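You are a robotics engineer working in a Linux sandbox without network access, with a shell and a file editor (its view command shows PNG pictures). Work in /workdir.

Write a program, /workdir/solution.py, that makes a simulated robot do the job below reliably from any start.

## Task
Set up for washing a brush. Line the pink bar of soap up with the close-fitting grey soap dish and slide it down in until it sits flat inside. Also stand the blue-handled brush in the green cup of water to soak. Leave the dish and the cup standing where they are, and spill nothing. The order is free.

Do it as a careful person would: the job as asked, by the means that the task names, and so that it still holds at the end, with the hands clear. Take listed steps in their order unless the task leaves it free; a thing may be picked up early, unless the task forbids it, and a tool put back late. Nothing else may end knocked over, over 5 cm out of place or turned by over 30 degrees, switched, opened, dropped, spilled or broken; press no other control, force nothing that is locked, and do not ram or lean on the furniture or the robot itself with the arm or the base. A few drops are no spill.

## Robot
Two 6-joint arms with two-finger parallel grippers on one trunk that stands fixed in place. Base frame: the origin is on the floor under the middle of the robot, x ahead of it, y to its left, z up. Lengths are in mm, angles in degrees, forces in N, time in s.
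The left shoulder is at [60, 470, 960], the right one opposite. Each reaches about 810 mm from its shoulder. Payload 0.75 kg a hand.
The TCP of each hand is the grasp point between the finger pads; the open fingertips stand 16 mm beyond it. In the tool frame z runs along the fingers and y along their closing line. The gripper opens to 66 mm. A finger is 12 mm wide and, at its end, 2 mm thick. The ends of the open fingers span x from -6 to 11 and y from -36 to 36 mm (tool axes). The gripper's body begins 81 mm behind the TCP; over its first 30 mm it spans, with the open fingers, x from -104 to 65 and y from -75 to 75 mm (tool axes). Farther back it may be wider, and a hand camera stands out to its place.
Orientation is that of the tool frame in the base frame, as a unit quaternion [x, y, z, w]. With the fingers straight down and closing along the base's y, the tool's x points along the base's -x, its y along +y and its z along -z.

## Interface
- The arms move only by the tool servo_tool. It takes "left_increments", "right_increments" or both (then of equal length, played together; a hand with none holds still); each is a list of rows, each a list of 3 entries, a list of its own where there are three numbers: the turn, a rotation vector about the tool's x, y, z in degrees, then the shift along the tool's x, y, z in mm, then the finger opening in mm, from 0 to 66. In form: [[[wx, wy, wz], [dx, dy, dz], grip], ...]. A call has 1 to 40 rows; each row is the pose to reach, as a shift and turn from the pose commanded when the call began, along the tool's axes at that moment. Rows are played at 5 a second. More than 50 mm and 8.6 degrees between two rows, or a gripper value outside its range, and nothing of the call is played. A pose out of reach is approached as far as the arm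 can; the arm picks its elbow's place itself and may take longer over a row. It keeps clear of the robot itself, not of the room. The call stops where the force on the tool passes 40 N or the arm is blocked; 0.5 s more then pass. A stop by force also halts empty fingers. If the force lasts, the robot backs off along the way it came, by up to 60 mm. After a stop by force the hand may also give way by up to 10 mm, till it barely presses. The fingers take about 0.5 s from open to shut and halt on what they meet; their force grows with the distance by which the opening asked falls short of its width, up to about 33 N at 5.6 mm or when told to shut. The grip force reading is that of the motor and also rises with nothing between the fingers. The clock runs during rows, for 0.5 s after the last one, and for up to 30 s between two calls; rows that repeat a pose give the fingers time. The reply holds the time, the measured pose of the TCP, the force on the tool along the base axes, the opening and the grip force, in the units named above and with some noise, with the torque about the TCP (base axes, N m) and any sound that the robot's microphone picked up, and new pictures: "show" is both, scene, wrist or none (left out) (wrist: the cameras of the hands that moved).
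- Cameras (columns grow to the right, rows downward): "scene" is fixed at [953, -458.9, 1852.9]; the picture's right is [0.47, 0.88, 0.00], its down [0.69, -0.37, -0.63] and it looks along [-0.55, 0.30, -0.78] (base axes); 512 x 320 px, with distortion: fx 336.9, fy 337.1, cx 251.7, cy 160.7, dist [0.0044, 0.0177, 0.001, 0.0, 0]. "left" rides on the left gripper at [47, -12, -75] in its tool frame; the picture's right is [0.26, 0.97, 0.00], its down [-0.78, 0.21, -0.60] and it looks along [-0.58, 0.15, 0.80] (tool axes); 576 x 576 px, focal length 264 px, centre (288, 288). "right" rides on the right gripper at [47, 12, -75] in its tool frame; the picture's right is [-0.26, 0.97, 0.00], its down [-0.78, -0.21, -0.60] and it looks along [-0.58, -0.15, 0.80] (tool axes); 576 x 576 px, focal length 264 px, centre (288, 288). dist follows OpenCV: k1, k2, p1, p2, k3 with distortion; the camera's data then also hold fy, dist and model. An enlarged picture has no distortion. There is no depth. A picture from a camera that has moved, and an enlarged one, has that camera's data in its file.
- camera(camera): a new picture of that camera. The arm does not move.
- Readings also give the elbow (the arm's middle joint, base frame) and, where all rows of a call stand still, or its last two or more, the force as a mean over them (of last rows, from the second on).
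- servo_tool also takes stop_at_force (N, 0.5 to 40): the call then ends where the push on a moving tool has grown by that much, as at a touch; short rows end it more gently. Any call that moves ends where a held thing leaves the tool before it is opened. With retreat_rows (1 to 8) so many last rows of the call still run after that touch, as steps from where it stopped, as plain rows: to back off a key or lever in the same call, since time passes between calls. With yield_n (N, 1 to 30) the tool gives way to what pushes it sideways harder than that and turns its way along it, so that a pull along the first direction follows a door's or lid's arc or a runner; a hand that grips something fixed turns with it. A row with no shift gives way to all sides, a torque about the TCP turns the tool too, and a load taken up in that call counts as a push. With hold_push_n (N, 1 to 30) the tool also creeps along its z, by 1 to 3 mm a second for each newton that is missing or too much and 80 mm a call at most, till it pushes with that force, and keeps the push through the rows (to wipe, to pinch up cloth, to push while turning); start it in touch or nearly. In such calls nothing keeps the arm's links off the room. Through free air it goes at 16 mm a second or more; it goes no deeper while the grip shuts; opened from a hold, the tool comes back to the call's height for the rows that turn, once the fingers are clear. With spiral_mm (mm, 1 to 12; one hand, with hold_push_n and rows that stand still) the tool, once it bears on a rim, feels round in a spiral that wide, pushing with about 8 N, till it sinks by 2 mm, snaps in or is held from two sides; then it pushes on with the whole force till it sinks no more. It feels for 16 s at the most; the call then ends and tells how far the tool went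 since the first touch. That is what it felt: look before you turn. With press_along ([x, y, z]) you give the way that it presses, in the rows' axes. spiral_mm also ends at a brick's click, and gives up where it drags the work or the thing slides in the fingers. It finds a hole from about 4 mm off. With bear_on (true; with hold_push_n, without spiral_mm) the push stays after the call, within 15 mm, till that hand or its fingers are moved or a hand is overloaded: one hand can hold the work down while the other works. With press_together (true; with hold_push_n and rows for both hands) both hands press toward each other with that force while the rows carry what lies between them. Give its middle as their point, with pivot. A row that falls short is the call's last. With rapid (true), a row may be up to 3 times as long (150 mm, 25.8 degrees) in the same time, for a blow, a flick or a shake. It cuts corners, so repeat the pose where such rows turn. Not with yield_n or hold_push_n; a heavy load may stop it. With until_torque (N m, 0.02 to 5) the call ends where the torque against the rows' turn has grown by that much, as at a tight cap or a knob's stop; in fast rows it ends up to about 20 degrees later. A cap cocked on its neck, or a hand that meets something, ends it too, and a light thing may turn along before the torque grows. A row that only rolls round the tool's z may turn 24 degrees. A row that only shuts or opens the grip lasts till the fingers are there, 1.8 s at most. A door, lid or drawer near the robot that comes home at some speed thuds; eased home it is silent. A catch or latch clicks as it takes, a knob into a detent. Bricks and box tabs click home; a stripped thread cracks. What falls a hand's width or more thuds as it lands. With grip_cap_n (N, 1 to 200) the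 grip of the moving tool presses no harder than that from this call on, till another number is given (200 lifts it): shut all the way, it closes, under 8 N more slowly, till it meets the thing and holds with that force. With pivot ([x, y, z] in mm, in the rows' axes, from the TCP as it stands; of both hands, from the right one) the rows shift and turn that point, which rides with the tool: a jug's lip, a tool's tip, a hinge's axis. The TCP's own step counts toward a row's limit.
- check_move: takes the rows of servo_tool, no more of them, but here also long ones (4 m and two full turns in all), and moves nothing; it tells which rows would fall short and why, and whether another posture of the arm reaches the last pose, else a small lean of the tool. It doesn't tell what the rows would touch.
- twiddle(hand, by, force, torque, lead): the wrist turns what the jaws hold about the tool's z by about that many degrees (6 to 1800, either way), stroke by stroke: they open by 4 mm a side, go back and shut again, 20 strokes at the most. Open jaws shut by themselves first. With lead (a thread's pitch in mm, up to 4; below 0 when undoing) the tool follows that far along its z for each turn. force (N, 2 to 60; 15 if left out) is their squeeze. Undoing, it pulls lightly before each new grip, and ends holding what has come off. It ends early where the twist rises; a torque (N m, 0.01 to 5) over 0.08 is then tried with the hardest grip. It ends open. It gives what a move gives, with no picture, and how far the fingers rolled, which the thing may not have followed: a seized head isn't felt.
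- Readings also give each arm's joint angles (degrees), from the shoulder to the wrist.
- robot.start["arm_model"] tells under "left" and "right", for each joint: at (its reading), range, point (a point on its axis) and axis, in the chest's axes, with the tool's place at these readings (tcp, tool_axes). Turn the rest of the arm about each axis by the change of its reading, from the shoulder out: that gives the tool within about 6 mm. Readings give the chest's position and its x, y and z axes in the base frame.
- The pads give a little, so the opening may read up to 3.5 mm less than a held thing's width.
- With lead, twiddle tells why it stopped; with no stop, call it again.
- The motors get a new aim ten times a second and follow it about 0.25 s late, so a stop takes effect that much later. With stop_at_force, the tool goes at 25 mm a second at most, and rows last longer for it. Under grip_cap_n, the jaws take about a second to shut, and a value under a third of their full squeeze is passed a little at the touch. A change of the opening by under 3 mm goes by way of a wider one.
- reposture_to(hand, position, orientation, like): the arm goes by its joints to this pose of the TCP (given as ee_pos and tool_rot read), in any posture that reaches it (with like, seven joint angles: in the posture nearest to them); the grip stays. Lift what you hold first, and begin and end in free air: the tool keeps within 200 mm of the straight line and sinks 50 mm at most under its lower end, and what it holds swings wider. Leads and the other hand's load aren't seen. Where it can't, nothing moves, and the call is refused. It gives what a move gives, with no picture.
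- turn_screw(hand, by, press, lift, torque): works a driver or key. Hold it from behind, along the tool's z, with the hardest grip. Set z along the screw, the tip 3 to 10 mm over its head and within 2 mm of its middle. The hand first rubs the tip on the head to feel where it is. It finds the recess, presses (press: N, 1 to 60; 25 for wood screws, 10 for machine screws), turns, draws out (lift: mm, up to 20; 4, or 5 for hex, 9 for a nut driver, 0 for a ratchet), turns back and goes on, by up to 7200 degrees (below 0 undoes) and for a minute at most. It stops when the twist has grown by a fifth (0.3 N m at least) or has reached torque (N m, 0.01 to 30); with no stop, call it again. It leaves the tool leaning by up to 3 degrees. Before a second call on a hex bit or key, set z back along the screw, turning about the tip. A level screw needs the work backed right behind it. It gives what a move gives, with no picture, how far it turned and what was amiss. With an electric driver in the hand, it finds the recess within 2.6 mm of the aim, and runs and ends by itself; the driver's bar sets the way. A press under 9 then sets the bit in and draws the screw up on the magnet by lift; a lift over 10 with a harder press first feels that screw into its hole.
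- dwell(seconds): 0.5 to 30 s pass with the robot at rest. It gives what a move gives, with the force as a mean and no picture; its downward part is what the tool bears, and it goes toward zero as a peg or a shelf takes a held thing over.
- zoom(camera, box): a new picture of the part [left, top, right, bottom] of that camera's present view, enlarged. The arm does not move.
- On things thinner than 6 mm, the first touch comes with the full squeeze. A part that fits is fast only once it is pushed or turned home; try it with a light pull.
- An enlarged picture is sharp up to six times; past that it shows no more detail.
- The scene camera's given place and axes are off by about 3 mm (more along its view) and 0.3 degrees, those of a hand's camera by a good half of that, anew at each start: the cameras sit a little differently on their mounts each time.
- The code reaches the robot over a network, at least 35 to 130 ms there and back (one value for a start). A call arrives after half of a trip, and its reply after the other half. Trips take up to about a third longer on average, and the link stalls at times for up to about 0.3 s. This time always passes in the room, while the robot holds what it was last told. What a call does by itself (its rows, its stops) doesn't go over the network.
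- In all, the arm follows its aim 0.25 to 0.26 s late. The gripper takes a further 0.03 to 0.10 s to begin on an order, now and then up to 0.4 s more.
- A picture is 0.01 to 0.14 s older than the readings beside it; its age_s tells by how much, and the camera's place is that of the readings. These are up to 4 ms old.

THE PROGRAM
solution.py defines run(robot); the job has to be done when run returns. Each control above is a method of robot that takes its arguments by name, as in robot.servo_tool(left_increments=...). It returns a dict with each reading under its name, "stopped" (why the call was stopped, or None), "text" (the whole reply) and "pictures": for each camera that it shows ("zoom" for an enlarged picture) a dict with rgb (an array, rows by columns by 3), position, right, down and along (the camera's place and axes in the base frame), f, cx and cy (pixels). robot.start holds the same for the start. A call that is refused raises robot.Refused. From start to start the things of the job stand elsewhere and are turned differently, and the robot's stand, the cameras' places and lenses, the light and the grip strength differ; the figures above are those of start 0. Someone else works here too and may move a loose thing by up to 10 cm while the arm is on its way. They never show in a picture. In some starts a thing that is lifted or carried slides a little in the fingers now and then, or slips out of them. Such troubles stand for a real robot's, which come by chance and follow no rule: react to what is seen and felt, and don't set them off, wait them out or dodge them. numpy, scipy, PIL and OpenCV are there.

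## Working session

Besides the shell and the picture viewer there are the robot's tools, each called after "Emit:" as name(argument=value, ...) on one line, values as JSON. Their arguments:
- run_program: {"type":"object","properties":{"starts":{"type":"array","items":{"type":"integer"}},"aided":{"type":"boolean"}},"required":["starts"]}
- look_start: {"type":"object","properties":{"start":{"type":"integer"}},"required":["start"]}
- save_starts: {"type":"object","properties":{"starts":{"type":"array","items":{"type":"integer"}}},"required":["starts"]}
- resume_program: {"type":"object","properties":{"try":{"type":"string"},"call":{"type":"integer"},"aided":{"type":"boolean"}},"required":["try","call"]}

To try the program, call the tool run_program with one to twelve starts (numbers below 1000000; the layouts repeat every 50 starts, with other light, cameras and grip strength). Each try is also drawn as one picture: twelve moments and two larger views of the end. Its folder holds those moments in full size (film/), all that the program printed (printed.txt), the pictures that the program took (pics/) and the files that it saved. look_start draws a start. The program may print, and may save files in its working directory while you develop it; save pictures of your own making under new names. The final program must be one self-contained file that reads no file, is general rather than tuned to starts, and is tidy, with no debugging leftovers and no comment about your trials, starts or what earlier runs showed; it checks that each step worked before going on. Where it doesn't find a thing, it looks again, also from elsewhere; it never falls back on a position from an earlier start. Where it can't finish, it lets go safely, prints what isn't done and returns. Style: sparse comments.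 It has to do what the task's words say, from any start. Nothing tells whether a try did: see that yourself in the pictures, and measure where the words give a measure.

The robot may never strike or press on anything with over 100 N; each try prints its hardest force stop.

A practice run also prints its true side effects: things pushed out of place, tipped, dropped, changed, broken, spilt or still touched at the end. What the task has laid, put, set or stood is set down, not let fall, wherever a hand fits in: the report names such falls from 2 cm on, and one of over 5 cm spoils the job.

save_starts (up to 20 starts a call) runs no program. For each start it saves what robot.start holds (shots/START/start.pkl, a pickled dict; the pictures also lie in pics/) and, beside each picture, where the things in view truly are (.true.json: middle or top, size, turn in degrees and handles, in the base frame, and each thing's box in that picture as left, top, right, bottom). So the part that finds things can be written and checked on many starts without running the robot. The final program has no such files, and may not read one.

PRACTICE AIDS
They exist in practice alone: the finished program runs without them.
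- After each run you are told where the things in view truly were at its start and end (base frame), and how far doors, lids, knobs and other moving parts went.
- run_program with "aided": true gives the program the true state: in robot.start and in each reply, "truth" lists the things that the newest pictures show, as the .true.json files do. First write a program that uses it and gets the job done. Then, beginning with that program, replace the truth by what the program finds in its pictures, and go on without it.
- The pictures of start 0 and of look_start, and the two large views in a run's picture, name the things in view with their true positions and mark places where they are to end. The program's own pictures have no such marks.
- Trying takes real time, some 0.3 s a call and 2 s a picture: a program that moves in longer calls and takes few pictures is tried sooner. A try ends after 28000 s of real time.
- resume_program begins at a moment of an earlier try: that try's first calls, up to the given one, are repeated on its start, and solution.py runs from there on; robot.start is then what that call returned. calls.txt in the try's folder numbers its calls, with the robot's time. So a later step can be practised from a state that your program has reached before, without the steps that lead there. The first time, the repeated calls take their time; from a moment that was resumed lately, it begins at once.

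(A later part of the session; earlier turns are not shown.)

```bash
cd /workdir && ls && wc -l src/* && cat build.sh && cat src/f_job.py
```

```text
__pycache__
build.sh
dev
lay.py
m0.png
m1.png
m2.png
m3.png
o.txt
o2.txt
pics
reach.py
replay.txt
runs
shots
solution.py
src
start0
tab.py
v.png
w.png
w0.png
w1.png
   92 src/a_geom.py
   96 src/b_view.py
  371 src/c_things.py
  101 src/d_map.py
  245 src/e_arm.py
  550 src/f_job.py
 1455 total
#!/bin/sh
cd /workdir
cat src/*.py > dev/prog.py
if [ "$1" = final ]; then cp dev/prog.py solution.py; else cat dev/prog.py dev/wrap.py > solution.py; fi
# ---------------------------------------------------------------- the job

DETOUR = 6.0  # the strain that justifies laying a thing down to grip it anew
CRAMPED = 40.0  # the strain that justifies letting the fingers touch the dish
PUSH = 46.0  # how far a thing is pushed when the fingers cannot get at it
SURE = 0.65  # the merit from which a thing counts as seen
SLANTS = 0, -8, 8, -16, 16, -30, 30, -60, 60
TRIES = 12


def excess(value, scale):
    return (np.maximum(value, 0) / scale) ** 2


class Job:
    def __init__(self, robot):
        self.robot = robot
        self.arms = [Arm(robot, "left"), Arm(robot, "right")]
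        self.dish, self.cup = Dish(), Cup()
        self.soap, self.brush = Soap(self.dish), Brush(self.cup)
        self.things = [self.cup, self.dish, self.soap, self.brush]
        self.scene = View(robot.start["pictures"]["scene"])
        self.map = TableMap()

    # ------------------------------------------------------------ seeing

    def enlarge(self, pixel, width, beyond):
        size = np.minimum(np.array([1, 0.625]) * max(width, 86), self.scene.size)
        corner = np.clip(pixel - size / 2, 0, self.scene.size - size)
        box = np.r_[corner, corner + size].round().astype(int).tolist()
        view = View(self.robot.zoom(camera="scene", box=box)["pictures"]["zoom"])
        for arm in self.arms:
            arm.hide_in(view, beyond)
        return view

    def zoom(self, point, width=400):
        return self.enlarge(self.scene.project(point), width / self.scene.mm_per_pixel(point), point)

    def sweep(self):
        """Enlarged pictures of the whole work area; they also go into the map."""
        middle = np.array([480, 0, TABLE])
        width = max(440 / self.scene.mm_per_pixel(middle), 86)
        stride = np.array([0.88, 0.53]) * width
        uv = self.scene.project(np.array(list(product(range(250, 760, 25), range(-550, 560, 25), [TABLE]))))
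        uv = uv[self.scene.shows(uv) & (sample(self.scene.table, uv) > 0)]
        counts = np.ceil(np.ptp(uv, axis=0) / stride)
        first = (uv.min(0) + uv.max(0) - counts * stride) / 2
        cells, numbers = np.unique((uv - first) // stride, axis=0, return_counts=True)
        views = [self.enlarge(first + (cell + 0.5) * stride, width, middle) for cell in cells[numbers > 6]]
        for view in views:
            self.map.add(view)
        return views

    def hand_view(self, arm):
        """The hand's picture, and whether it told where the hand truly is."""
        view = arm.picture()
        true = self.map.locate(view, arm.pose, arm.mount)
        if true is not None:
            arm.adjust_to(true)
        view.pose = arm.pose @ arm.mount
        return view, true is not None

    def may_lean(self, thing):
        return any(other.distance(carry(thing.pose, thing.points)).min() < 20 for other in self.others(thing))

    def others(self, *left_out):
        carried = [arm.load for arm in self.arms]
        return [thing for thing in self.things if thing.pose is not None and thing not in [*left_out, *carried]]

    def mask_cup(self, thing, view):
        """The cup is tall enough to hide the things on the table."""
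        if thing is not self.cup and self.cup.pose is not None:
            points = carry(self.cup.pose, self.cup.upper_part)
            ahead = view.depth(points) > 5
            if ahead.any():
                view.hide(points[ahead])
        return view

    def confirm(self, thing, point):
        """Look closely round the point for the thing."""
        for _ in range(2):
            view = self.mask_cup(thing, self.zoom(point))
            for arm in self.arms:
                if arm.load:
                    view.hide(carry(arm.pose @ inv(arm.grasp), arm.load.hull))
            found = thing.detect(view)
            if thing.pose is not None and thing.holder is None:
                found.append(thing.judge(view, thing.pose))
            merit, T = best_of(found)
            if merit < 0.3 or norm(thing.middle(T) - point) < 35:
                break
            point = thing.middle(T)
        if merit > SURE:
            thing.pose = T
        return merit > SURE

    def spot(self, thing, views):
        found = [item for view in views for item in thing.detect(self.mask_cup(thing, view))]
        found.sort(key=lambda item: -item[0])
        return any(self.confirm(thing, thing.middle(T)) for merit, T in found[:4] if merit > 0.2)

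    def search(self, thing):
        """Look for the thing with the cameras of the free hands."""
        for arm in self.arms:
            if arm.load is None:
                for y in (330, 80):
                    self.travel(arm, shift(390, y * arm.side, 1110) @ turn("y", 195))
                    view, located = self.hand_view(arm)
                    merit, T = best_of(thing.detect(self.mask_cup(thing, view)))
                    if merit > (SURE if located else 0.5):
                        thing.pose = T
                        self.park(arm)
                        return True
                self.park(arm)
        return False

    def find(self, thing, views=()):
        found = (thing.pose is not None and self.confirm(thing, thing.middle(thing.pose))
                 or self.spot(thing, views) or self.spot(thing, self.sweep()) or self.search(thing))
        if not found:
            thing.pose = None
        return found

    def find_in_holder(self, thing, views=()):
        view = self.zoom(thing.holder.middle(thing.holder.pose), thing.holder.surround)
        T = thing.pose_in_holder([view, *views])
        if T is not None:
            thing.pose = T
        out_of_sight = view.shows(view.project(carry(thing.holder.pose, thing.holder.core))).mean() < 0.4
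        return T is not None or out_of_sight and thing.pose is not None and thing.is_home()

    # ------------------------------------------------------------ planning

    def clearance(self, arm, q, gap, obstacles, carried=None):
        """The least distance of the arm, and of what it carries, from the table and the obstacles."""
        tool = arm.frames(q)[2]
        tips = np.vstack([finger(gap, -1), finger(gap, 1)] + ([] if carried is None else [carried]))
        parts = [(carry(tool, tips), -6), (carry(tool, BODY), 3), (arm.links(q), 45)]
        least = np.inf
        for points, radius in parts:
            walls = np.minimum(790 - points[..., 0], 680 - np.abs(points[..., 1]))
            floor = points[..., 2] - TABLE + (28 if radius < 0 else 0)
            distances = [walls, floor] + [thing.distance(points) for thing in obstacles]
            least = np.minimum(least, np.min(distances, axis=(0, -1)) - radius)
        return least

    def swing_room(self, arm, q):
        """How near the brush could come to the cup if it slid and swung down in the fingers."""
        if arm.load is not self.brush or self.cup.pose is None:
            return np.inf
        tool = arm.frames(q)[2]
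        ways = np.linspace((tool @ inv(arm.grasp))[:, :3, 0], -UP, 5)
        ways /= norm(ways, axis=-1, keepdims=True)
        return self.cup.distance((tool @ PADS)[:, :3] + np.multiply.outer(np.linspace(0, 195, 9), ways)).min()

    def strain(self, arm, poses, thing, left_out, rise):
        """How awkward it is to come down to each tool pose."""
        flat = poses.reshape(-1, 4, 4)
        total = np.zeros(len(flat))
        for share in (0, 0.33, 0.67, 1):
            usable = np.isfinite(total)
            q, lean = arm.solve(raised(flat[usable], share * rise))
            lean = lean / (1 + 2 * share)
            slack = arm.slack(q)[:, [0, 1, 3, 4, 5]].min(1)
            room = np.full(len(q), -1.0)
            fits = (lean < 16) & (slack > 3)
            room[fits] = self.clearance(arm, q[fits], thing.opening, self.others(thing, *left_out))
            cost = (excess(lean, 3.5) + excess(60 - q[:, 2], 15) + excess(20 - slack, 10)
                    + excess(30 - room, 11) + excess(8 - room, 1.5))
            total[usable] = np.maximum(total[usable], np.where(room > 0, cost, np.inf))
        return total.reshape(poses.shape[:-2])

    def home_strain(self, arm, thing, grasps):
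        poses = thing.homes()[:, None] @ grasps
        return self.strain(arm, poses, thing, thing.passable, thing.stages[0]) + thing.home_strain

    def hindrance(self):
        """For each home of the brush, how much its handle there would hinder setting the soap in."""
        soap, lying, costs = self.soap, self.brush.pose, []
        if self.dish.pose is None or soap.pose is not None and soap.is_home():
            return 0
        for pose in self.brush.standing():
            self.brush.pose = pose
            costs.append(min(self.home_strain(arm, soap, soap.grasps[SPOTS == 0]).min() for arm in self.arms))
        self.brush.pose = lying
        costs = np.minimum(costs, 100)
        return np.max([np.roll(costs, swing) for swing in range(-2, 3)], 0)[:, None] - costs.min()

    def room(self, thing, poses):
        return np.min([other.distance(carry(poses, thing.hull)) for other in self.others(thing)], axis=(0, -1))

    def rests(self, thing):
        """Poses on the bare table where the thing can be laid."""
        places = np.array(list(product(range(280, 600, 35), range(-420, 421, 40), [TABLE + thing.rest])))
        poses = (shift(places)[:, None] @ turn("z", np.arange(0, 360, 20))).reshape(-1, 4, 4)
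        room = np.minimum(self.room(thing, poses), self.map.room(carry(poses, thing.hull)).min(1) + 12)
        return poses[room > min(35, np.percentile(room, 95))]

    def onward(self, thing, rests):
        """The least strain of taking the thing home from each of the rests."""
        grasps, own_strain = thing.grasps[SPOTS == 0], thing.grasp_strain[SPOTS == 0]
        return np.min([self.strain(arm, rests[:, None] @ grasps, thing, [], 60)
                       + own_strain + self.home_strain(arm, thing, grasps).min(0) for arm in self.arms], axis=(0, 2))

    def easiest(self, thing, cost):
        """The arm and the number of the pose with the least cost."""
        if np.isinf(cost.min()):
            thing.blocked += 1
            raise Setback("it cannot be reached")
        a, g = np.unravel_index(cost.argmin(), cost.shape)
        return self.arms[a], g

    def taking(self, thing, left_out=()):
        poses = thing.pose @ thing.grasps
        return np.array([self.strain(arm, poses, thing, left_out, 70) for arm in self.arms]) + thing.grasp_strain

    def choose_grasp(self, thing):
        taking = np.minimum(self.taking(thing), self.taking(thing, thing.passable) + CRAMPED)
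        cost = taking + [self.home_strain(arm, thing, thing.grasps).min(0) for arm in self.arms]
        if cost.min() > taking.min() + DETOUR:
            rests = self.rests(thing)
            onward = self.onward(thing, rests)[:, None] + DETOUR
            for arm, direct, first in zip(self.arms, cost, taking):
                usable = first < taking.min() + DETOUR
                laying = self.strain(arm, rests[:, None] @ thing.grasps[usable], thing, [], 60)
                direct[usable] = np.minimum(direct[usable], first[usable] + (laying + onward).min(0))
        arm, g = self.easiest(thing, cost)
        return arm, thing.grasps[g]

    def choose_rest(self, arm, thing, onward=True):
        """Where to lay the load, and the strain; one that has turned in the fingers goes down at a slant."""
        rests = self.rests(thing)
        for slant in SLANTS:
            tilted = turn("y", slant)
            poses = rests @ raised(tilted, thing.hull[:, 2].min() - carry(tilted, thing.hull)[:, 2].min())
            cost = self.strain(arm, poses @ arm.grasp, thing, [], 60) + abs(slant) / 2
            if np.isfinite(cost.min()):
                cost += norm(rests[:, :3, 3] - arm.pose[:3, 3], axis=1) / 400
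                if onward:
                    cost += self.onward(thing, rests)
                return poses[cost.argmin()], cost.min()
        return None, np.inf

    def beside_cup(self, arm, T):
        """The pose T, shifted toward the hand till a dangling brush would miss the cup."""
        ring = rounded_box(130, 130, 130, 0) + [*(self.cup.pose - T)[:2, 3], 0]
        poses = shift(ring) @ T
        cost = self.strain(arm, poses, self.brush, [], 0) + norm(poses[:, :3, 3] - arm.pose[:3, 3], axis=1) / 5
        return poses[cost.argmin()] if np.isfinite(cost.min()) else T

    def choose_stroke(self, thing):
        """Tool poses that take shut fingertips behind the thing and push it to where it is nearer and has more room."""
        ways = turn("z", heading(thing.pose[:3, 0]) + thing.pushes)[:, :3, 0]
        ends = shift(PUSH * ways) @ thing.pose
        far = np.min([norm(ends[:, :3, 3] - arm.shoulder, axis=1) for arm in self.arms], 0)
        room = self.room(thing, ends)
        way = ways[(np.maximum(far, 560) / 3 + excess(40 - room, 8) + excess(-room, 2)).argmin()]
        behind = (thing.hull @ thing.pose[:3, :3].T @ way).min()
        run = np.linspace(behind - (32 if self.may_lean(thing) else 9), behind + PUSH, 40)
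        points = [*thing.middle(thing.pose)[:2], TABLE + 12] + np.outer(run, way)
        points[:, 2] = TABLE + np.clip(40 - thing.holder.distance(points), 1.5 * thing.rest, 37)
        tools = (turn("z", np.arange(0, 180, 15))[:, None] @ thing.grasps[SPOTS == 0]).reshape(-1, 4, 4)
        strokes = shift(points) @ tools[:, None]
        cost = [self.strain(arm, strokes[:, [0, -1]], thing, thing.passable, 60).max(1) for arm in self.arms]
        arm, g = self.easiest(thing, cost + excess(angle(tools[:, :3, 2], -UP), 15))
        return arm, strokes[g]

    # ------------------------------------------------------------ moving

    def travel(self, arm, T):
        """Go to the pose T by the lowest way that keeps clear of everything."""
        goal = arm.joints_for(T)
        carried = carry(inv(arm.grasp), arm.load.hull) if arm.load else None
        best, most = None, -np.inf
        for rise, drop in sorted(product((0, 25, 60, 110, 170, 240), (0, 25, 60, 110, 170)), key=sum):
            path = arm.path(goal, rise, drop)
            room = self.clearance(arm, path, arm.gap, self.others(), carried)
            spare = min(room.min() - min(room[0], room[-1], 35), room[20:-20].min() - (20 if arm.load else 35),
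                        self.swing_room(arm, path[20:-20]) - 10)
            if spare > most:
                best, most = path, spare
            if spare > -2:
                break
        arm.follow(best)
        arm.settle(goal, 5, 2)

    def back_off(self, arm):
        """Rise out of the work, opening the fingers if they hold nothing."""
        if arm.load is None and arm.grip == 0:
            arm.set_grip(min(arm.gap + 14, 66))
        lowest = carry(arm.pose @ inv(arm.grasp), arm.load.hull)[:, 2].min() if arm.load else arm.pose[2, 3] - 16
        height = (115 if arm.load is self.brush else 42) + TABLE - lowest
        if height > 5:
            arm.move(raised(arm.pose, height), tries=0)

    def park(self, arm):
        if np.abs(arm.readings - PARKED).max() > 5:
            if arm.pose[2, 3] < 1100 or abs(arm.q[3]) > 30:
                self.travel(arm, arm.frames(PARKED)[2])
            arm.reposture(PARKED)
        if arm.grip != 66:
            arm.set_grip(66)

    def descend(self, arm, sight, stages, within):
        """Come down in stages, looking and correcting at each; `sight` tells the pose to reach."""
        goal = sight()
        for height in stages:
            for _ in range(3):
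                arm.move(raised(goal, height))
                goal = sight()
                if norm(arm.miss(raised(goal, height))[:2]) < within:
                    break
        return goal

    # ------------------------------------------------------------ handling

    def track(self, thing, views, leeway, firm):
        views = [self.mask_cup(thing, view) for view in views]
        for reach in (10, 28):
            T, support, visible = thing.fit(views, thing.pose, leeway, reach)
            if visible < 0.2:
                return
            if support > firm:
                thing.pose = T
                return
        raise Setback(f"the {thing.name} is not where it was")

    def look_at(self, arm, thing, in_doubt=False):
        wrist, located = self.hand_view(arm)
        views = [wrist, self.zoom(thing.middle(thing.pose))] if located else [wrist]
        if in_doubt and thing is self.brush and thing.merit(wrist, thing.pose) < 0.3:
            T, good = thing.leaning(views)
            thing.pose = T if good else thing.pose
        if self.may_lean(thing):
            self.track(thing, views, LOOSE, 0.5)
            thing.pose = thing.with_roll(wrist, thing.pose)
        else:
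            thing.pose = shift(*thing.pose[:2, 3], TABLE + thing.rest) @ turn("z", heading(thing.pose[:3, 0]))
            self.track(thing, views, LYING if located else LOOSE * [0.3, 0.3, 1, 1, 1, 1], thing.firm)
        if max(thing.merit(view, thing.pose) for view in views) < 0.1:
            raise Setback("it looks different from close by")

    def approach(self, thing):
        arm, grasp = self.choose_grasp(thing)
        self.park(self.arms[arm is self.arms[0]])
        if arm.grip != thing.opening:
            arm.set_grip(thing.opening)
        self.travel(arm, raised(thing.pose @ grasp, 85))
        return arm, grasp

    def pick(self, thing):
        def sight():
            self.look_at(arm, thing)
            return thing.pose @ grasp

        arm, grasp = self.approach(thing)
        if self.may_lean(thing) or thing.tries > 1:
            self.look_at(arm, thing, in_doubt=True)
            arm, grasp = self.approach(thing)
        crowded = self.may_lean(thing)
        goal = self.descend(arm, sight, (thing.rest + 18,), 2.5)
        arm.move(goal, step=8, tries=1)
        goal = sight()
        if arm.miss(goal)[2] < -3 and not crowded:
            arm.move(goal, step=8, tries=0)
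        if norm(arm.miss(goal) @ thing.pose[:3, :3] / thing.play) > 1:
            raise Setback("the fingers did not get round it")
        arm.set_grip(0)
        if not thing.widths[0] < arm.gap < thing.widths[1] + (0 if crowded else 5):
            raise Setback("the fingers missed it or caught something else too")
        arm.load, arm.grasp = thing, inv(thing.pose) @ arm.pose
        arm.move(raised(arm.pose, TABLE + thing.rest + 42 - min(thing.pose[2, 3], TABLE + 40)), tries=0)
        return arm

    def look_at_load(self, arm):
        """Measure how the load sits in the fingers; returns views in which it is masked."""
        thing = arm.load
        wrist, located = self.hand_view(arm)
        guess = arm.pose @ inv(arm.grasp)
        scene = self.zoom(guess[:3, 3] + guess[:3, 0] * (thing is self.brush) * 90, 520)
        views = [wrist] if thing is self.soap else [scene] + [wrist] * located
        T, support, _ = thing.fit(views, guess, GRIPPED, 16)
        if support < 0.6 and thing is self.brush:
            far, far_support, _ = thing.fit(views, thing.slid([scene, wrist], guess, arm.pose), GRIPPED, 16)
            if far_support > max(support + 0.25, 0.65):
                arm.grasp = inv(far) @ arm.pose
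                raise Setback("it has moved in the fingers")
        if support > 0.35:
            arm.grasp = inv(thing.with_roll(wrist, T)) @ arm.pose
        thing.pose = arm.pose @ inv(arm.grasp)
        for view in (wrist, scene):
            view.hide(carry(thing.pose, thing.points))
        return [scene, wrist] if located else views

    def release(self, arm, goal):
        """Fingers that part widely inside the dish can jam in it, so see that the load has stayed behind."""
        thing, held = arm.load, arm.gap
        for parting in thing.partings:
            arm.move(goal, step=5, tries=1)
            thing.pose, arm.load = arm.pose @ inv(arm.grasp), None
            arm.set_grip(held + parting)
            closing = arm.pose[:3, 1]
            away = -arm.pose[:3, 2] if abs(thing.pose[2, 0]) > 0.7 else UP - closing * closing[2]
            arm.move(shift(68 * away) @ arm.pose, tries=0)
            wrist, located = self.hand_view(arm)
            if thing.fit([wrist], arm.pose @ inv(arm.grasp), GRIPPED)[1] < 0.6:
                break
        return [wrist] * located

    def lay_down(self, arm, rest):
        def sight():
            self.look_at_load(arm)
            return rest @ arm.grasp

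        if rest is None:
            raise Setback("there is no place to lay it")
        self.travel(arm, raised(rest @ arm.grasp, 42))
        self.release(arm, self.descend(arm, sight, (15,), 8))

    def place(self, arm):
        thing = arm.load
        self.look_at_load(arm)
        self.confirm(thing.holder, thing.holder.middle(thing.holder.pose))
        cost = self.home_strain(arm, thing, arm.grasp[None])[:, 0]
        if cost.min() > DETOUR:
            rest, other_cost = self.choose_rest(arm, thing)
            if other_cost + DETOUR < cost.min():
                return self.lay_down(arm, rest)
        if np.isinf(cost.min()):
            raise Setback(f"the {thing.holder.name} cannot be reached")

        def sight():
            self.track(thing.holder, self.look_at_load(arm), LYING, thing.holder.firm)
            return thing.homes()[cost.argmin()] @ arm.grasp

        above = raised(thing.homes()[cost.argmin()] @ arm.grasp, thing.stages[0])
        if thing is self.brush:
            self.travel(arm, self.beside_cup(arm, above))
        self.travel(arm, above)
        goal = self.descend(arm, sight, thing.stages[1:], 2 if thing is self.soap else 5)
        self.find_in_holder(thing, self.release(arm, goal))

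    def tip_flat(self, soap):
        """The bar can come to rest on its rounded edge; a touch on its higher side tips it flat."""
        cost = np.array([self.strain(arm, soap.touches(), soap, [self.dish], 60) for arm in self.arms])
        arm, g = self.easiest(soap, cost + soap.grasp_strain[SPOTS == 0])

        def sight():
            self.look_at(arm, soap)
            return soap.touches()[g]

        self.travel(arm, raised(soap.touches()[g], 60))
        goal = self.descend(arm, sight, (15,), 2)
        if not soap.is_home():
            arm.set_grip(0)
            arm.move(goal, step=3, tries=1)
            arm.move(raised(arm.pose, 30), step=4, tries=0)

    def rake(self, thing):
        def sight():
            self.hand_view(arm)
            return stroke[0]

        arm, stroke = self.choose_stroke(thing)
        thing.blocked = min(thing.blocked, 1)
        self.travel(arm, raised(stroke[0], 70))
        self.descend(arm, sight, (40,), 4)
        arm.set_grip(0)
        arm.move(stroke[0], step=8)
        arm.follow([arm.joints_for(T) for T in stroke], step=4)

    def attempt(self, thing):
        if thing.pose is None or thing.holder.pose is None:
            thing.tries += 3
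            raise Setback(f"it or the {thing.holder.name} is not to be seen")
        if thing is self.soap and thing.tries % 3:
            if thing.is_inside():
                return self.tip_flat(thing)
            if thing.is_beside(10 if self.taking(thing).min() < CRAMPED else 25):
                return self.rake(thing)
        if thing.blocked > 1 and thing.tries % 3:
            return self.rake(thing)
        if thing is self.brush:
            thing.home_strain = self.hindrance()
        arm = self.pick(thing)
        for _ in range(2):
            try:
                return self.place(arm)
            except Setback as setback:
                if arm.load is None:
                    raise
                print(f"Coming in afresh with the {thing.name}: {setback}.")
                self.back_off(arm)
                if not self.find(thing.holder):
                    raise
        self.place(arm)

    def clear(self, arm):
        """Lay down what the hand holds and take the hand out of the way."""
        for _ in range(4):
            try:
                self.back_off(arm)
                if arm.load:
                    self.lay_down(arm, self.choose_rest(arm, arm.load, onward=False)[0])
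                return self.park(arm)
            except Setback as setback:
                print(f"The {arm.name} hand is not clear yet: {setback}.")

    def survey(self):
        """Find everything; returns the things that are not home yet."""
        views = []
        if not self.map.weight.any():
            views = self.sweep()
            for arm in self.arms:
                self.hand_view(arm)
        for holder in (self.cup, self.dish):
            self.find(holder, views)
        left = []
        for thing in (self.soap, self.brush):
            if thing.holder.pose is None or not self.find_in_holder(thing):
                self.find(thing, views)
                left.append(thing)
            elif not thing.is_home():
                left.append(thing)
        return left

    def work(self):
        left = [self.soap, self.brush]
        for _ in range(3 * TRIES):
            for arm in self.arms:
                self.clear(arm)
            try:
                left = self.survey()
                thing = min(left, key=lambda thing: (thing.tries // 8, thing.blocked), default=None)
                if thing is None or thing.tries >= TRIES or any(arm.load for arm in self.arms):
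                    break
                thing.tries += 1
                print(f"Working on the {thing.name}.")
                self.attempt(thing)
            except Setback as setback:
                print(f"Setback: {setback}.")
        return left


def run(robot):
    left = Job(robot).work()
    for thing in left:
        print(f"Not done: the {thing.name} is not in the {thing.holder.name}.")
    if not left:
        print("Done: the soap lies in the dish and the brush stands in the cup.")
```

```bash
cd /workdir && cat src/a_geom.py src/e_arm.py && cat dev/mc2.py && cat lay.py && ls dev
```

```text
"""Lay the bar of soap in its dish and stand the blue brush in the cup of water.

Enlarged scene pictures give a map of the paint marks on the table. Matching a hand's
picture to that map tells where the hand truly is; fitting outlines tells where the things are.
Lengths are in mm, angles in degrees, poses are 4 x 4 matrices in the base frame.
"""
from functools import cached_property
from itertools import product

import cv2
import numpy as np
from scipy.spatial.transform import Rotation

TABLE = 860.0
UP = np.array([0.0, 0.0, 1.0])
PADS = np.array([3, 0, 10, 1.0])  # where the fingers pinch, in the tool's frame
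norm, inv = np.linalg.norm, np.linalg.inv


class Setback(Exception):
    """A step did not work and has to be tried afresh."""


# ---------------------------------------------------------------- geometry

def turn(axis, degrees):
    a = np.radians(degrees)
    i, j = {"x": (1, 2), "y": (2, 0), "z": (0, 1)}[axis]
    T = np.broadcast_to(np.eye(4), np.shape(a) + (4, 4)).copy()
    T[..., i, i] = T[..., j, j] = np.cos(a)
    T[..., j, i], T[..., i, j] = np.sin(a), -np.sin(a)
    return T


def shift(*xyz):
    p = np.asarray(xyz[0] if len(xyz) == 1 else xyz, float)
    T = np.broadcast_to(np.eye(4), p.shape[:-1] + (4, 4)).copy()
    T[..., :3, 3] = p
    return T


def raised(T, height):
    return shift(0, 0, height) @ T


def carry(T, points):
    return points @ np.swapaxes(T[..., :3, :3], -1, -2) + T[..., None, :3, 3]


def nudge(T, change):
    """Turn T about its own origin by change[:3] and shift it by change[3:], in base axes."""
    change = np.asarray(change, float)
    turned = Rotation.from_rotvec(change[..., :3].reshape(-1, 3), degrees=True).as_matrix()
    out = shift(T[..., :3, 3] + change[..., 3:])
    out[..., :3, :3] = turned.reshape(change.shape[:-1] + (3, 3)) @ T[..., :3, :3]
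    return out


def change_between(A, B):
    turned = Rotation.from_matrix(B[:3, :3] @ A[:3, :3].T).as_rotvec(degrees=True)
    return np.r_[turned, B[:3, 3] - A[:3, 3]]


def angle(a, b):
    cos = (a * b).sum(-1) / (norm(a, axis=-1) * norm(b, axis=-1))
    return np.degrees(np.arccos(np.clip(cos, -1, 1)))


def heading(v):
    return np.degrees(np.arctan2(v[..., 1], v[..., 0]))


def rounded_box(a, b, radius, z):
    t = (np.arange(48) + 0.5) * np.pi / 24
    return np.column_stack([(a - radius) * np.sign(np.cos(t)) + radius * np.cos(t),
                            (b - radius) * np.sign(np.sin(t)) + radius * np.sin(t), 0 * t + z])


def robust_fit(misses, leeway, start=None, scale=1.5):
    """Parameters, zero give or take `leeway`, that make the misses small, and how sure they are."""
    y = np.zeros(len(leeway)) if start is None else start / np.maximum(leeway, 1e-9)
    for _ in range(5):
        x = y * leeway
        r = misses(x)
        J = np.column_stack([(misses(x + step) - r) * 100 * give if give else 0 * r
                             for step, give in zip(np.eye(len(x)) / 100, leeway)])
        weighted = J.T / (1 + (r / scale) ** 2)
        spread = inv(weighted @ J + np.eye(len(x)))
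        y = spread @ weighted @ (J @ y - r)
    return y * leeway, np.sqrt(np.diag(spread)) * leeway


# ---------------------------------------------------------------- arms

UPPER_ARM, FOREARM, HAND = np.array([59.55, 0, 300]), np.array([0, 0, 300.0]), 199.7
JOINT_LIMITS = np.array([[-110, -80, 25, -165, 12, -172], [110, 68, 165, 165, 123, 172]])
PARKED = np.array([0, -19.8, 90.7, 0, 109.1, 0])
RAIL = np.array([*product((-20, 22), np.linspace(-75, 75, 9), (-81, -97, -113)),
                 *product((-20, 22), (-35, 35), [-135])])
BRACKET = np.array([[x, y, z] for y in (-23, 0, 23)
                    for x, z in ((-104, -93), (-83, -101), (-62, -110), (-118, -122), (-30, -120), (-85, -138))])
CAMERA = np.array(list(product((44, 64), (-22, 22), (-73, -92))))
BODY = np.vstack([RAIL, BRACKET, CAMERA])
# The open fingers' edges as the camera sees them, projected on the plane of the tips.
NEAR_FINGER = np.array([[4.4, 46.4], [8.9, 33], [-1.4, 33], [-19.4, 39.1]])
FAR_FINGER = np.array([[4.3, 51.4], [8.9, 33], [-1.4, 33], [-20.7, 46.1]])


def finger(gap, side):
    sections = (16, 5.2, 2), (4, 7.6, 7), (-9, 10.2, 12.5), (-29, 14.2, 22), (-48, 21, 38), (-78, 20, 40)
    return np.array([[3 + s * half, side * (gap / 2 + t * thick), z]
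                     for z, half, thick in sections for s in (-1, 1) for t in (0, 1)])


class Arm:
    """`readings` and `aim` are joint angles as read and commanded; with `offsets` they become the true ones, `q`."""

    def __init__(self, robot, name):
        self.robot, self.name = robot, name
        self.side = 1 if name == "left" else -1
        self.signs = np.array([-1, 1, 1, -1, 1, -1]) if name == "left" else np.ones(6)
        self.offsets, self.displacement, self.drift = np.zeros(6), np.zeros(3), np.zeros((2, 6))
        self.grip, self.load, self.grasp = 66.0, None, None
        self.reach = 580.0
        self.read(robot.start)
        self.aim = self.readings - self.lag(self.q).mean(0)
        self.mount = self.calibrate(View(robot.start["pictures"][name]))

    def read(self, reply):
        self.readings = np.array(reply[self.name + "_joint angles"])[[0, 1, 3, 4, 5, 6]] * self.signs
        self.gap = reply[self.name + "_finger_gap"]

    @property
    def q(self):
        return self.readings + self.offsets

    @property
    def shoulder(self):
        return self.displacement + [60, 470 * self.side, 960]

    @property
    def pose(self):
        return self.frames(self.q)[2]

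    def frames(self, q):
        q = np.moveaxis(q, -1, 0)
        elbow = shift(self.shoulder) @ turn("z", q[0]) @ turn("y", q[1]) @ shift(UPPER_ARM)
        wrist = elbow @ turn("y", q[2]) @ shift(FOREARM)
        return elbow, wrist, wrist @ turn("z", q[3]) @ turn("y", q[4]) @ turn("z", q[5]) @ shift(0, 0, HAND)

    def adjust_to(self, true):
        """Explain the tool's true pose by offsets of the joints and of the shoulder's place in the map."""
        def misses(x):
            return 20 * change_between(shift(x[6:]) @ self.frames(self.q + x[:6])[2], true)

        x = robust_fit(misses, np.array([0.6, 0.6, 0.8, 2, 2, 2, 5, 5, 2]), scale=1e3)[0]
        self.offsets, self.displacement = self.offsets + x[:6], self.displacement + x[6:]

    def slack(self, q):
        """How far each joint is from its limits."""
        return np.minimum(q - self.offsets - JOINT_LIMITS[0], JOINT_LIMITS[1] + self.offsets - q)

    def bend_to(self, points, link):
        """The first three joint angles that bring the end of `link`, fixed to the forearm, to the points."""
        def pitch(v):
            return np.degrees(np.arctan2(v[..., 0], v[..., 2]))

        p = points - self.shoulder
        out = np.sqrt(np.maximum(p[..., 0] ** 2 + p[..., 1] ** 2 - link[..., 1] ** 2, 1))
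        a, b = norm(UPPER_ARM), np.hypot(link[..., 0], link[..., 2])
        bend = np.degrees(np.arccos(np.clip((out ** 2 + p[..., 2] ** 2 - a * a - b * b) / (2 * a * b), -1, 1)))
        elbow = np.maximum(bend + pitch(UPPER_ARM) - pitch(link), 31)
        end = UPPER_ARM + (turn("y", elbow)[..., :3, :3] @ link[..., None])[..., 0]
        return np.stack([heading(p) - np.degrees(np.arctan2(link[..., 1], out)),
                         np.degrees(np.arctan2(out, p[..., 2])) - pitch(end), elbow], -1)

    def solve(self, T):
        """Joint angles for tool poses, and how far the tool has to lean about its pads to reach them."""
        pads, length = T @ shift(0, 0, 10), HAND + 10
        out, z = pads[..., :3, 3] - self.shoulder, pads[..., :3, 2]
        far = norm(out, axis=-1)
        cos = (far * far + length * length - self.reach ** 2) / (2 * far * length)
        lean = np.maximum(angle(out, z) - np.degrees(np.arccos(np.clip(cos, -1, 1))), 0)
        axis = np.cross(z, out)
        axis *= (lean / (norm(axis, axis=-1) + 1e-9))[..., None]
        lift = np.minimum(lean, 16)[..., None] * 0.4 * UP
        wrist = nudge(pads, np.concatenate([axis, lift], -1)) @ shift(0, 0, -length)
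        q = self.bend_to(wrist[..., :3, 3], FOREARM)
        M = turn("y", -q[..., 1] - q[..., 2]) @ turn("z", -q[..., 0]) @ wrist
        rest = np.stack([np.arctan2(M[..., 1, 2], M[..., 0, 2]), np.arccos(np.clip(M[..., 2, 2], -1, 1)),
                         np.arctan2(M[..., 2, 1], -M[..., 2, 0])], -1)
        return np.concatenate([q, np.degrees(rest)], -1), np.where(cos < 1, lean, 90)

    def joints_for(self, T):
        q, lean = self.solve(T)
        if lean > 35 or self.slack(q).min() < 0:
            raise Setback("a pose is out of reach")
        return q

    def miss(self, T):
        """How far the fingers are from where they would be at the pose T."""
        return (self.frames(self.joints_for(T))[2] - self.pose)[:3] @ PADS

    def path(self, goal, rise=0.0, drop=0.0):
        """Joint angles along a way that rises, runs straight while the wrist turns, and drops to the goal."""
        a, b = self.frames(np.array([self.q, goal]))[2][:, :3, 3]
        t = np.linspace(0, 1, 61)[:, None]
        points = np.vstack([a + rise * UP * t[:-1:3], (a + rise * UP) * (1 - t) + (b + drop * UP) * t,
                            b + drop * UP * (1 - t[3::3])])
        wrist = self.q[3:] + np.r_[np.zeros(20), t[:, 0], np.ones(20)][:, None] * (goal - self.q)[3:]
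        link = FOREARM + (turn("z", wrist[:, 0]) @ turn("y", wrist[:, 1]))[:, :3, 2] * HAND
        return np.hstack([self.bend_to(points, link), wrist])

    def lag(self, q):
        """Where friction and weight leave the joints, against their aim, after turning down and up."""
        _, wrist, tool = (norm(T[:2, 3] - self.shoulder[:2]) for T in self.frames(q))
        return self.drift + [[0.15, 0.4 + 0.003 * wrist + 0.0017 * tool, 0.95, 0.27, 0.27, 0.27],
                             [-0.15, 0.2, -0.15, -0.27, -0.27, -0.27]]

    def send(self, aims):
        base = inv(self.frames(self.aim)[2])
        steps = [change_between(np.eye(4), base @ T) for T in self.frames(aims)[2]]
        rows = [[step[:3].tolist(), step[3:].tolist(), float(self.grip)] for step in steps]
        self.command(self.robot.servo_tool, aims[-1], **{self.name + "_increments": rows}, show="none")

    def command(self, control, aim, **arguments):
        try:
            reply = control(**arguments)
        except self.robot.Refused as refusal:
            raise Setback(f"a move was refused ({refusal})")
        self.read(reply)
        self.aim = aim
        if reply["stopped"]:
            self.drift[:] = 0
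            self.aim = self.readings - self.lag(self.q).mean(0)
            if self.q[2] < 56:  # the straighter the elbow, the more the joints' friction reads as a force
                self.reach = max(self.reach - 7, 560)
        if self.load and self.gap < self.load.widths[0]:
            self.load = None
            raise Setback("it slipped out")
        if reply["stopped"]:
            raise Setback(f"the arm stopped ({reply['stopped']})")

    def follow(self, path, step=25.0):
        """Run along joint angles, leading each joint by its lag."""
        aims, at, way = [self.aim], self.q, np.zeros(6, int)
        for q in path:
            moving = np.abs(q - at) > 0.06
            way = np.where(moving, q > at, way)
            at = np.where(moving, q, at)
            aims.append(np.where(moving, q - self.offsets - self.lag(q)[way, range(6)], aims[-1]))
        aims, moved = np.array(aims), at != self.q
        poses = self.frames(aims)[2]
        strides = np.array([change_between(A, B) for A, B in zip(poses, poses[1:])])
        run = np.r_[0, np.cumsum(np.maximum(norm(strides[:, :3], axis=1) / 6.5, norm(strides[:, 3:], axis=1) / step))]
        marks = np.linspace(0, run[-1], int(run[-1]) + 2)
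        last = marks[-1] - marks[-2]
        marks = np.r_[marks[1:-1], run[-1] - last * np.array([0.4, 0.1, 0, 0])]
        rows = np.column_stack([np.interp(marks, run, column) for column in aims.T])
        for part in np.array_split(rows, len(rows) // 25 + 1):
            self.send(part)
        surprise = self.readings - self.aim - self.lag(self.q)[way, range(6)]
        self.drift[way, range(6)] += 0.7 * np.clip(surprise, -0.8, 0.8) * moved

    def settle(self, goal, within, tries):
        for _ in range(tries):
            miss = change_between(self.pose, self.frames(goal)[2])
            if max(norm(miss[:3]), norm(miss[3:])) < within:
                break
            self.follow(self.path(goal))

    def move(self, T, step=12.0, tries=2):
        """Go straight to the pose T nearby."""
        goal = self.joints_for(T)
        if np.abs(goal - self.q).max() > 60:
            raise Setback("the wrist would have to flip")
        self.follow(self.path(goal), step)
        self.settle(goal, 1.6, tries)

    def set_grip(self, grip):
        self.grip = grip
        self.send(np.tile(self.aim, (5, 1)))

    def reposture(self, aim):
        """Go by the joints, after which the aim is known exactly."""
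        T = self.frames(aim)[2]
        self.drift[:] = 0
        self.command(self.robot.reposture_to, aim, hand=self.name, position=(T[:3, 3] - self.displacement).tolist(),
                     orientation=Rotation.from_matrix(T[:3, :3]).as_quat().tolist(),
                     like=np.insert(aim * self.signs, 2, 0).tolist())

    def links(self, q):
        """Points on the axis of the wrist and the forearm."""
        elbow, wrist, tool = self.frames(q)
        forearm = np.linspace(wrist[..., :3, 3], elbow[..., :3, 3], 6, axis=-2)
        return np.concatenate([carry(tool, np.array([[0, 0, -160.0]])), forearm], -2)

    def hide_in(self, view, beyond):
        """Mark the parts of this arm that lie in front of the point `beyond`."""
        cube = np.array(list(product((-32, 32), repeat=3)))
        links = self.links(self.q)[:, None] + cube
        parts = [carry(self.pose, part) for part in (finger(self.gap, -1), finger(self.gap, 1), RAIL, BRACKET, CAMERA)]
        for part in parts + [np.vstack(links[:2]), np.vstack(links[1:])]:
            if view.depth(part.mean(0)) < view.depth(beyond):
                view.hide(part)

    def picture(self):
        view = View(self.robot.camera(camera=self.name)["pictures"][self.name])
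        view.pose = self.pose @ self.mount
        for side in (-1, 1):
            for part in (finger(self.gap, side)[:16], finger(self.gap, side)[12:]):
                view.hide(carry(self.pose, part))
        return view

    def calibrate(self, view):
        """The camera's pose on the hand, from the open fingertips in its picture."""
        view.pose = inv(self.pose) @ view.pose
        view.pose[:3, 3] = 47.1, -12.5 * self.side, -75.9
        points, normals = [], []
        for corners, side in ((NEAR_FINGER, -self.side), (FAR_FINGER, self.side)):
            corners = np.column_stack([corners * [1, side], np.full(4, 15.5)])
            uv = view.project(corners)
            for k in range(3):
                normal = (uv[k + 1] - uv[k])[::-1] * [1, -1]
                points += list(np.linspace(corners[k], corners[k + 1], 12)[2:-2])
                normals += [normal / norm(normal) * np.sign(normal @ (uv[k] - uv.mean(0)))] * 8
        points, normals = np.array(points), np.array(normals)

        def misses(x):
            return ((view.project(points - x) - edges) * normals).sum(1)

        x = np.zeros(3)
        for reach in (14, 4):
            edges = find_edges(-view.tone[1], view.project(points - x), normals, reach)[0]
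            x = robust_fit(misses, np.ones(3), x, scale=reach / 4)[0]
        agreeing = (np.abs(misses(x)) < 1.5).mean()
        return shift(x) @ view.pose if agreeing > 0.7 and norm(x) < 9 else view.pose
import sys,pickle,time; sys.path.insert(0,'dev'); sys.path.insert(0,'.')
from prog import *
from lay import layout
np.set_printoptions(precision=0,suppress=True,linewidth=200,floatmode='fixed')
class R: pass
rng=np.random.default_rng(0); res={'soap':[],'brush':[]}
r=R(); r.start=pickle.load(open(f'shots/0/start.pkl','rb')); J=Job(r)
for i in range(50):
    L=layout(i)
    for th in J.things:
        p,y=L[th.name]; th.pose=shift(p[0],p[1],TABLE+th.rest)@turn('z',y)@shift(-20*(th.name=='brush'),0,0)
    for th in (J.soap,J.brush):
        P=th.pose.copy(); n=0
        while n<20:
            a,d=rng.uniform(0,6.283),rng.uniform(50,100)
            th.pose=shift(d*np.cos(a),d*np.sin(a),0)@P@shift(20*(th.name=='brush'),0,0)@turn('z',rng.uniform(-25,25))@shift(-20*(th.name=='brush'),0,0)
            if min(o.distance(carry(th.pose,th.hull)).min() for o in J.others(th))<15: continue
            n+=1
            c=min((J.strain(arm,th.pose@th.grasps,th,[],70)+th.grasp_strain).min() for arm in J.arms)
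            res[th.name].append(c)
            if np.isinf(c):
                t0=time.time()
                try:
                    arm,st=J.choose_stroke(th); way=(st[-1]-st[0])[:3,3]; way/=norm(way); Q=th.pose; th.pose=shift(PUSH*way*[1,1,0])@Q
                    c2=min((J.strain(a,th.pose@th.grasps,th,[],70)+th.grasp_strain).min() for a in J.arms); th.pose=Q
                    msg=f'{arm.name} tilt {angle(st[0,:3,2],-UP):.0f} lean {arm.solve(st[0])[1]:.0f} way {heading(way):.0f} then {c2:.1f}'
                except Setback as e: msg=str(e)
                print(i,th.name,th.pose[:2,3],round(heading(th.pose[:3,0])),'reach',round(np.hypot(th.pose[0,3]-60,abs(th.pose[1,3])-470)),msg,round(time.time()-t0,1))
        th.pose=P
for k,v in res.items(): v=np.array(v); print(k,len(v),'inf',np.isinf(v).sum(),'>40',(v>40).sum(),'>20',(v>20).sum(),'>10',(v>10).sum())
import json,numpy as np
def layout(i):
    t=json.load(open(f'/workdir/shots/{i}/pics/000_scene.true.json'))['things']
    d={}
    for x in t:
        n=x['name']
        if n=='brush soap': d['soap']=(np.array(x['centre']),x['yaw'])
        if n=='soap dish' and 'top' in x: d['dish']=(np.array(x['top']),x['yaw'])
        if n=='blue flat brush': d['brush']=(np.array(x['centre']),x['yaw'])
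        if n=='mixing cup': d['cup']=(np.array(x['centre']),x['yaw'])
    return d
base0.py
coll_start1.pkl
coll_start6.pkl
collect.py
collect2.py
data.py
drop.py
e1.py
e2.py
e3.py
ed.py
ends.py
endviews.pkl
errs.pkl
far.py
fin.py
final_v8.py
fit0.py
kin.py
loads
loads.py
mc.py
mc2.py
mkdrop.sh
mkpart.py
mkresume.py
one.py
perc.py
prog.py
prop.py
r1.py
r2.py
r3.py
r4.py
r5.py
reg.py
replay.py
rl.py
rollh.py
s_b.py
s_c.py
s_d.py
s_dish.py
s_e.py
s_m.py
s_soap.py
s_soap2.py
shape.py
shape2.py
show.sh
slips.py
src_v1
src_v10
src_v2
src_v3
src_v4
src_v5
src_v6
src_v7
src_v8
src_v9
t1.py
t2.py
t3.py
t4.py
t4_after.txt
t4_before.txt
t5.py
tilt.py
tips.py
u1.py
u2.py
u3.py
u4.py
u5.py
u6.py
u7.py
u8.py
v1.py
v2.py
v3.py
v4.py
v5.py
v6.py
views10.pkl
w1.py
w2.py
w3.py
w4.py
wrap.py
```

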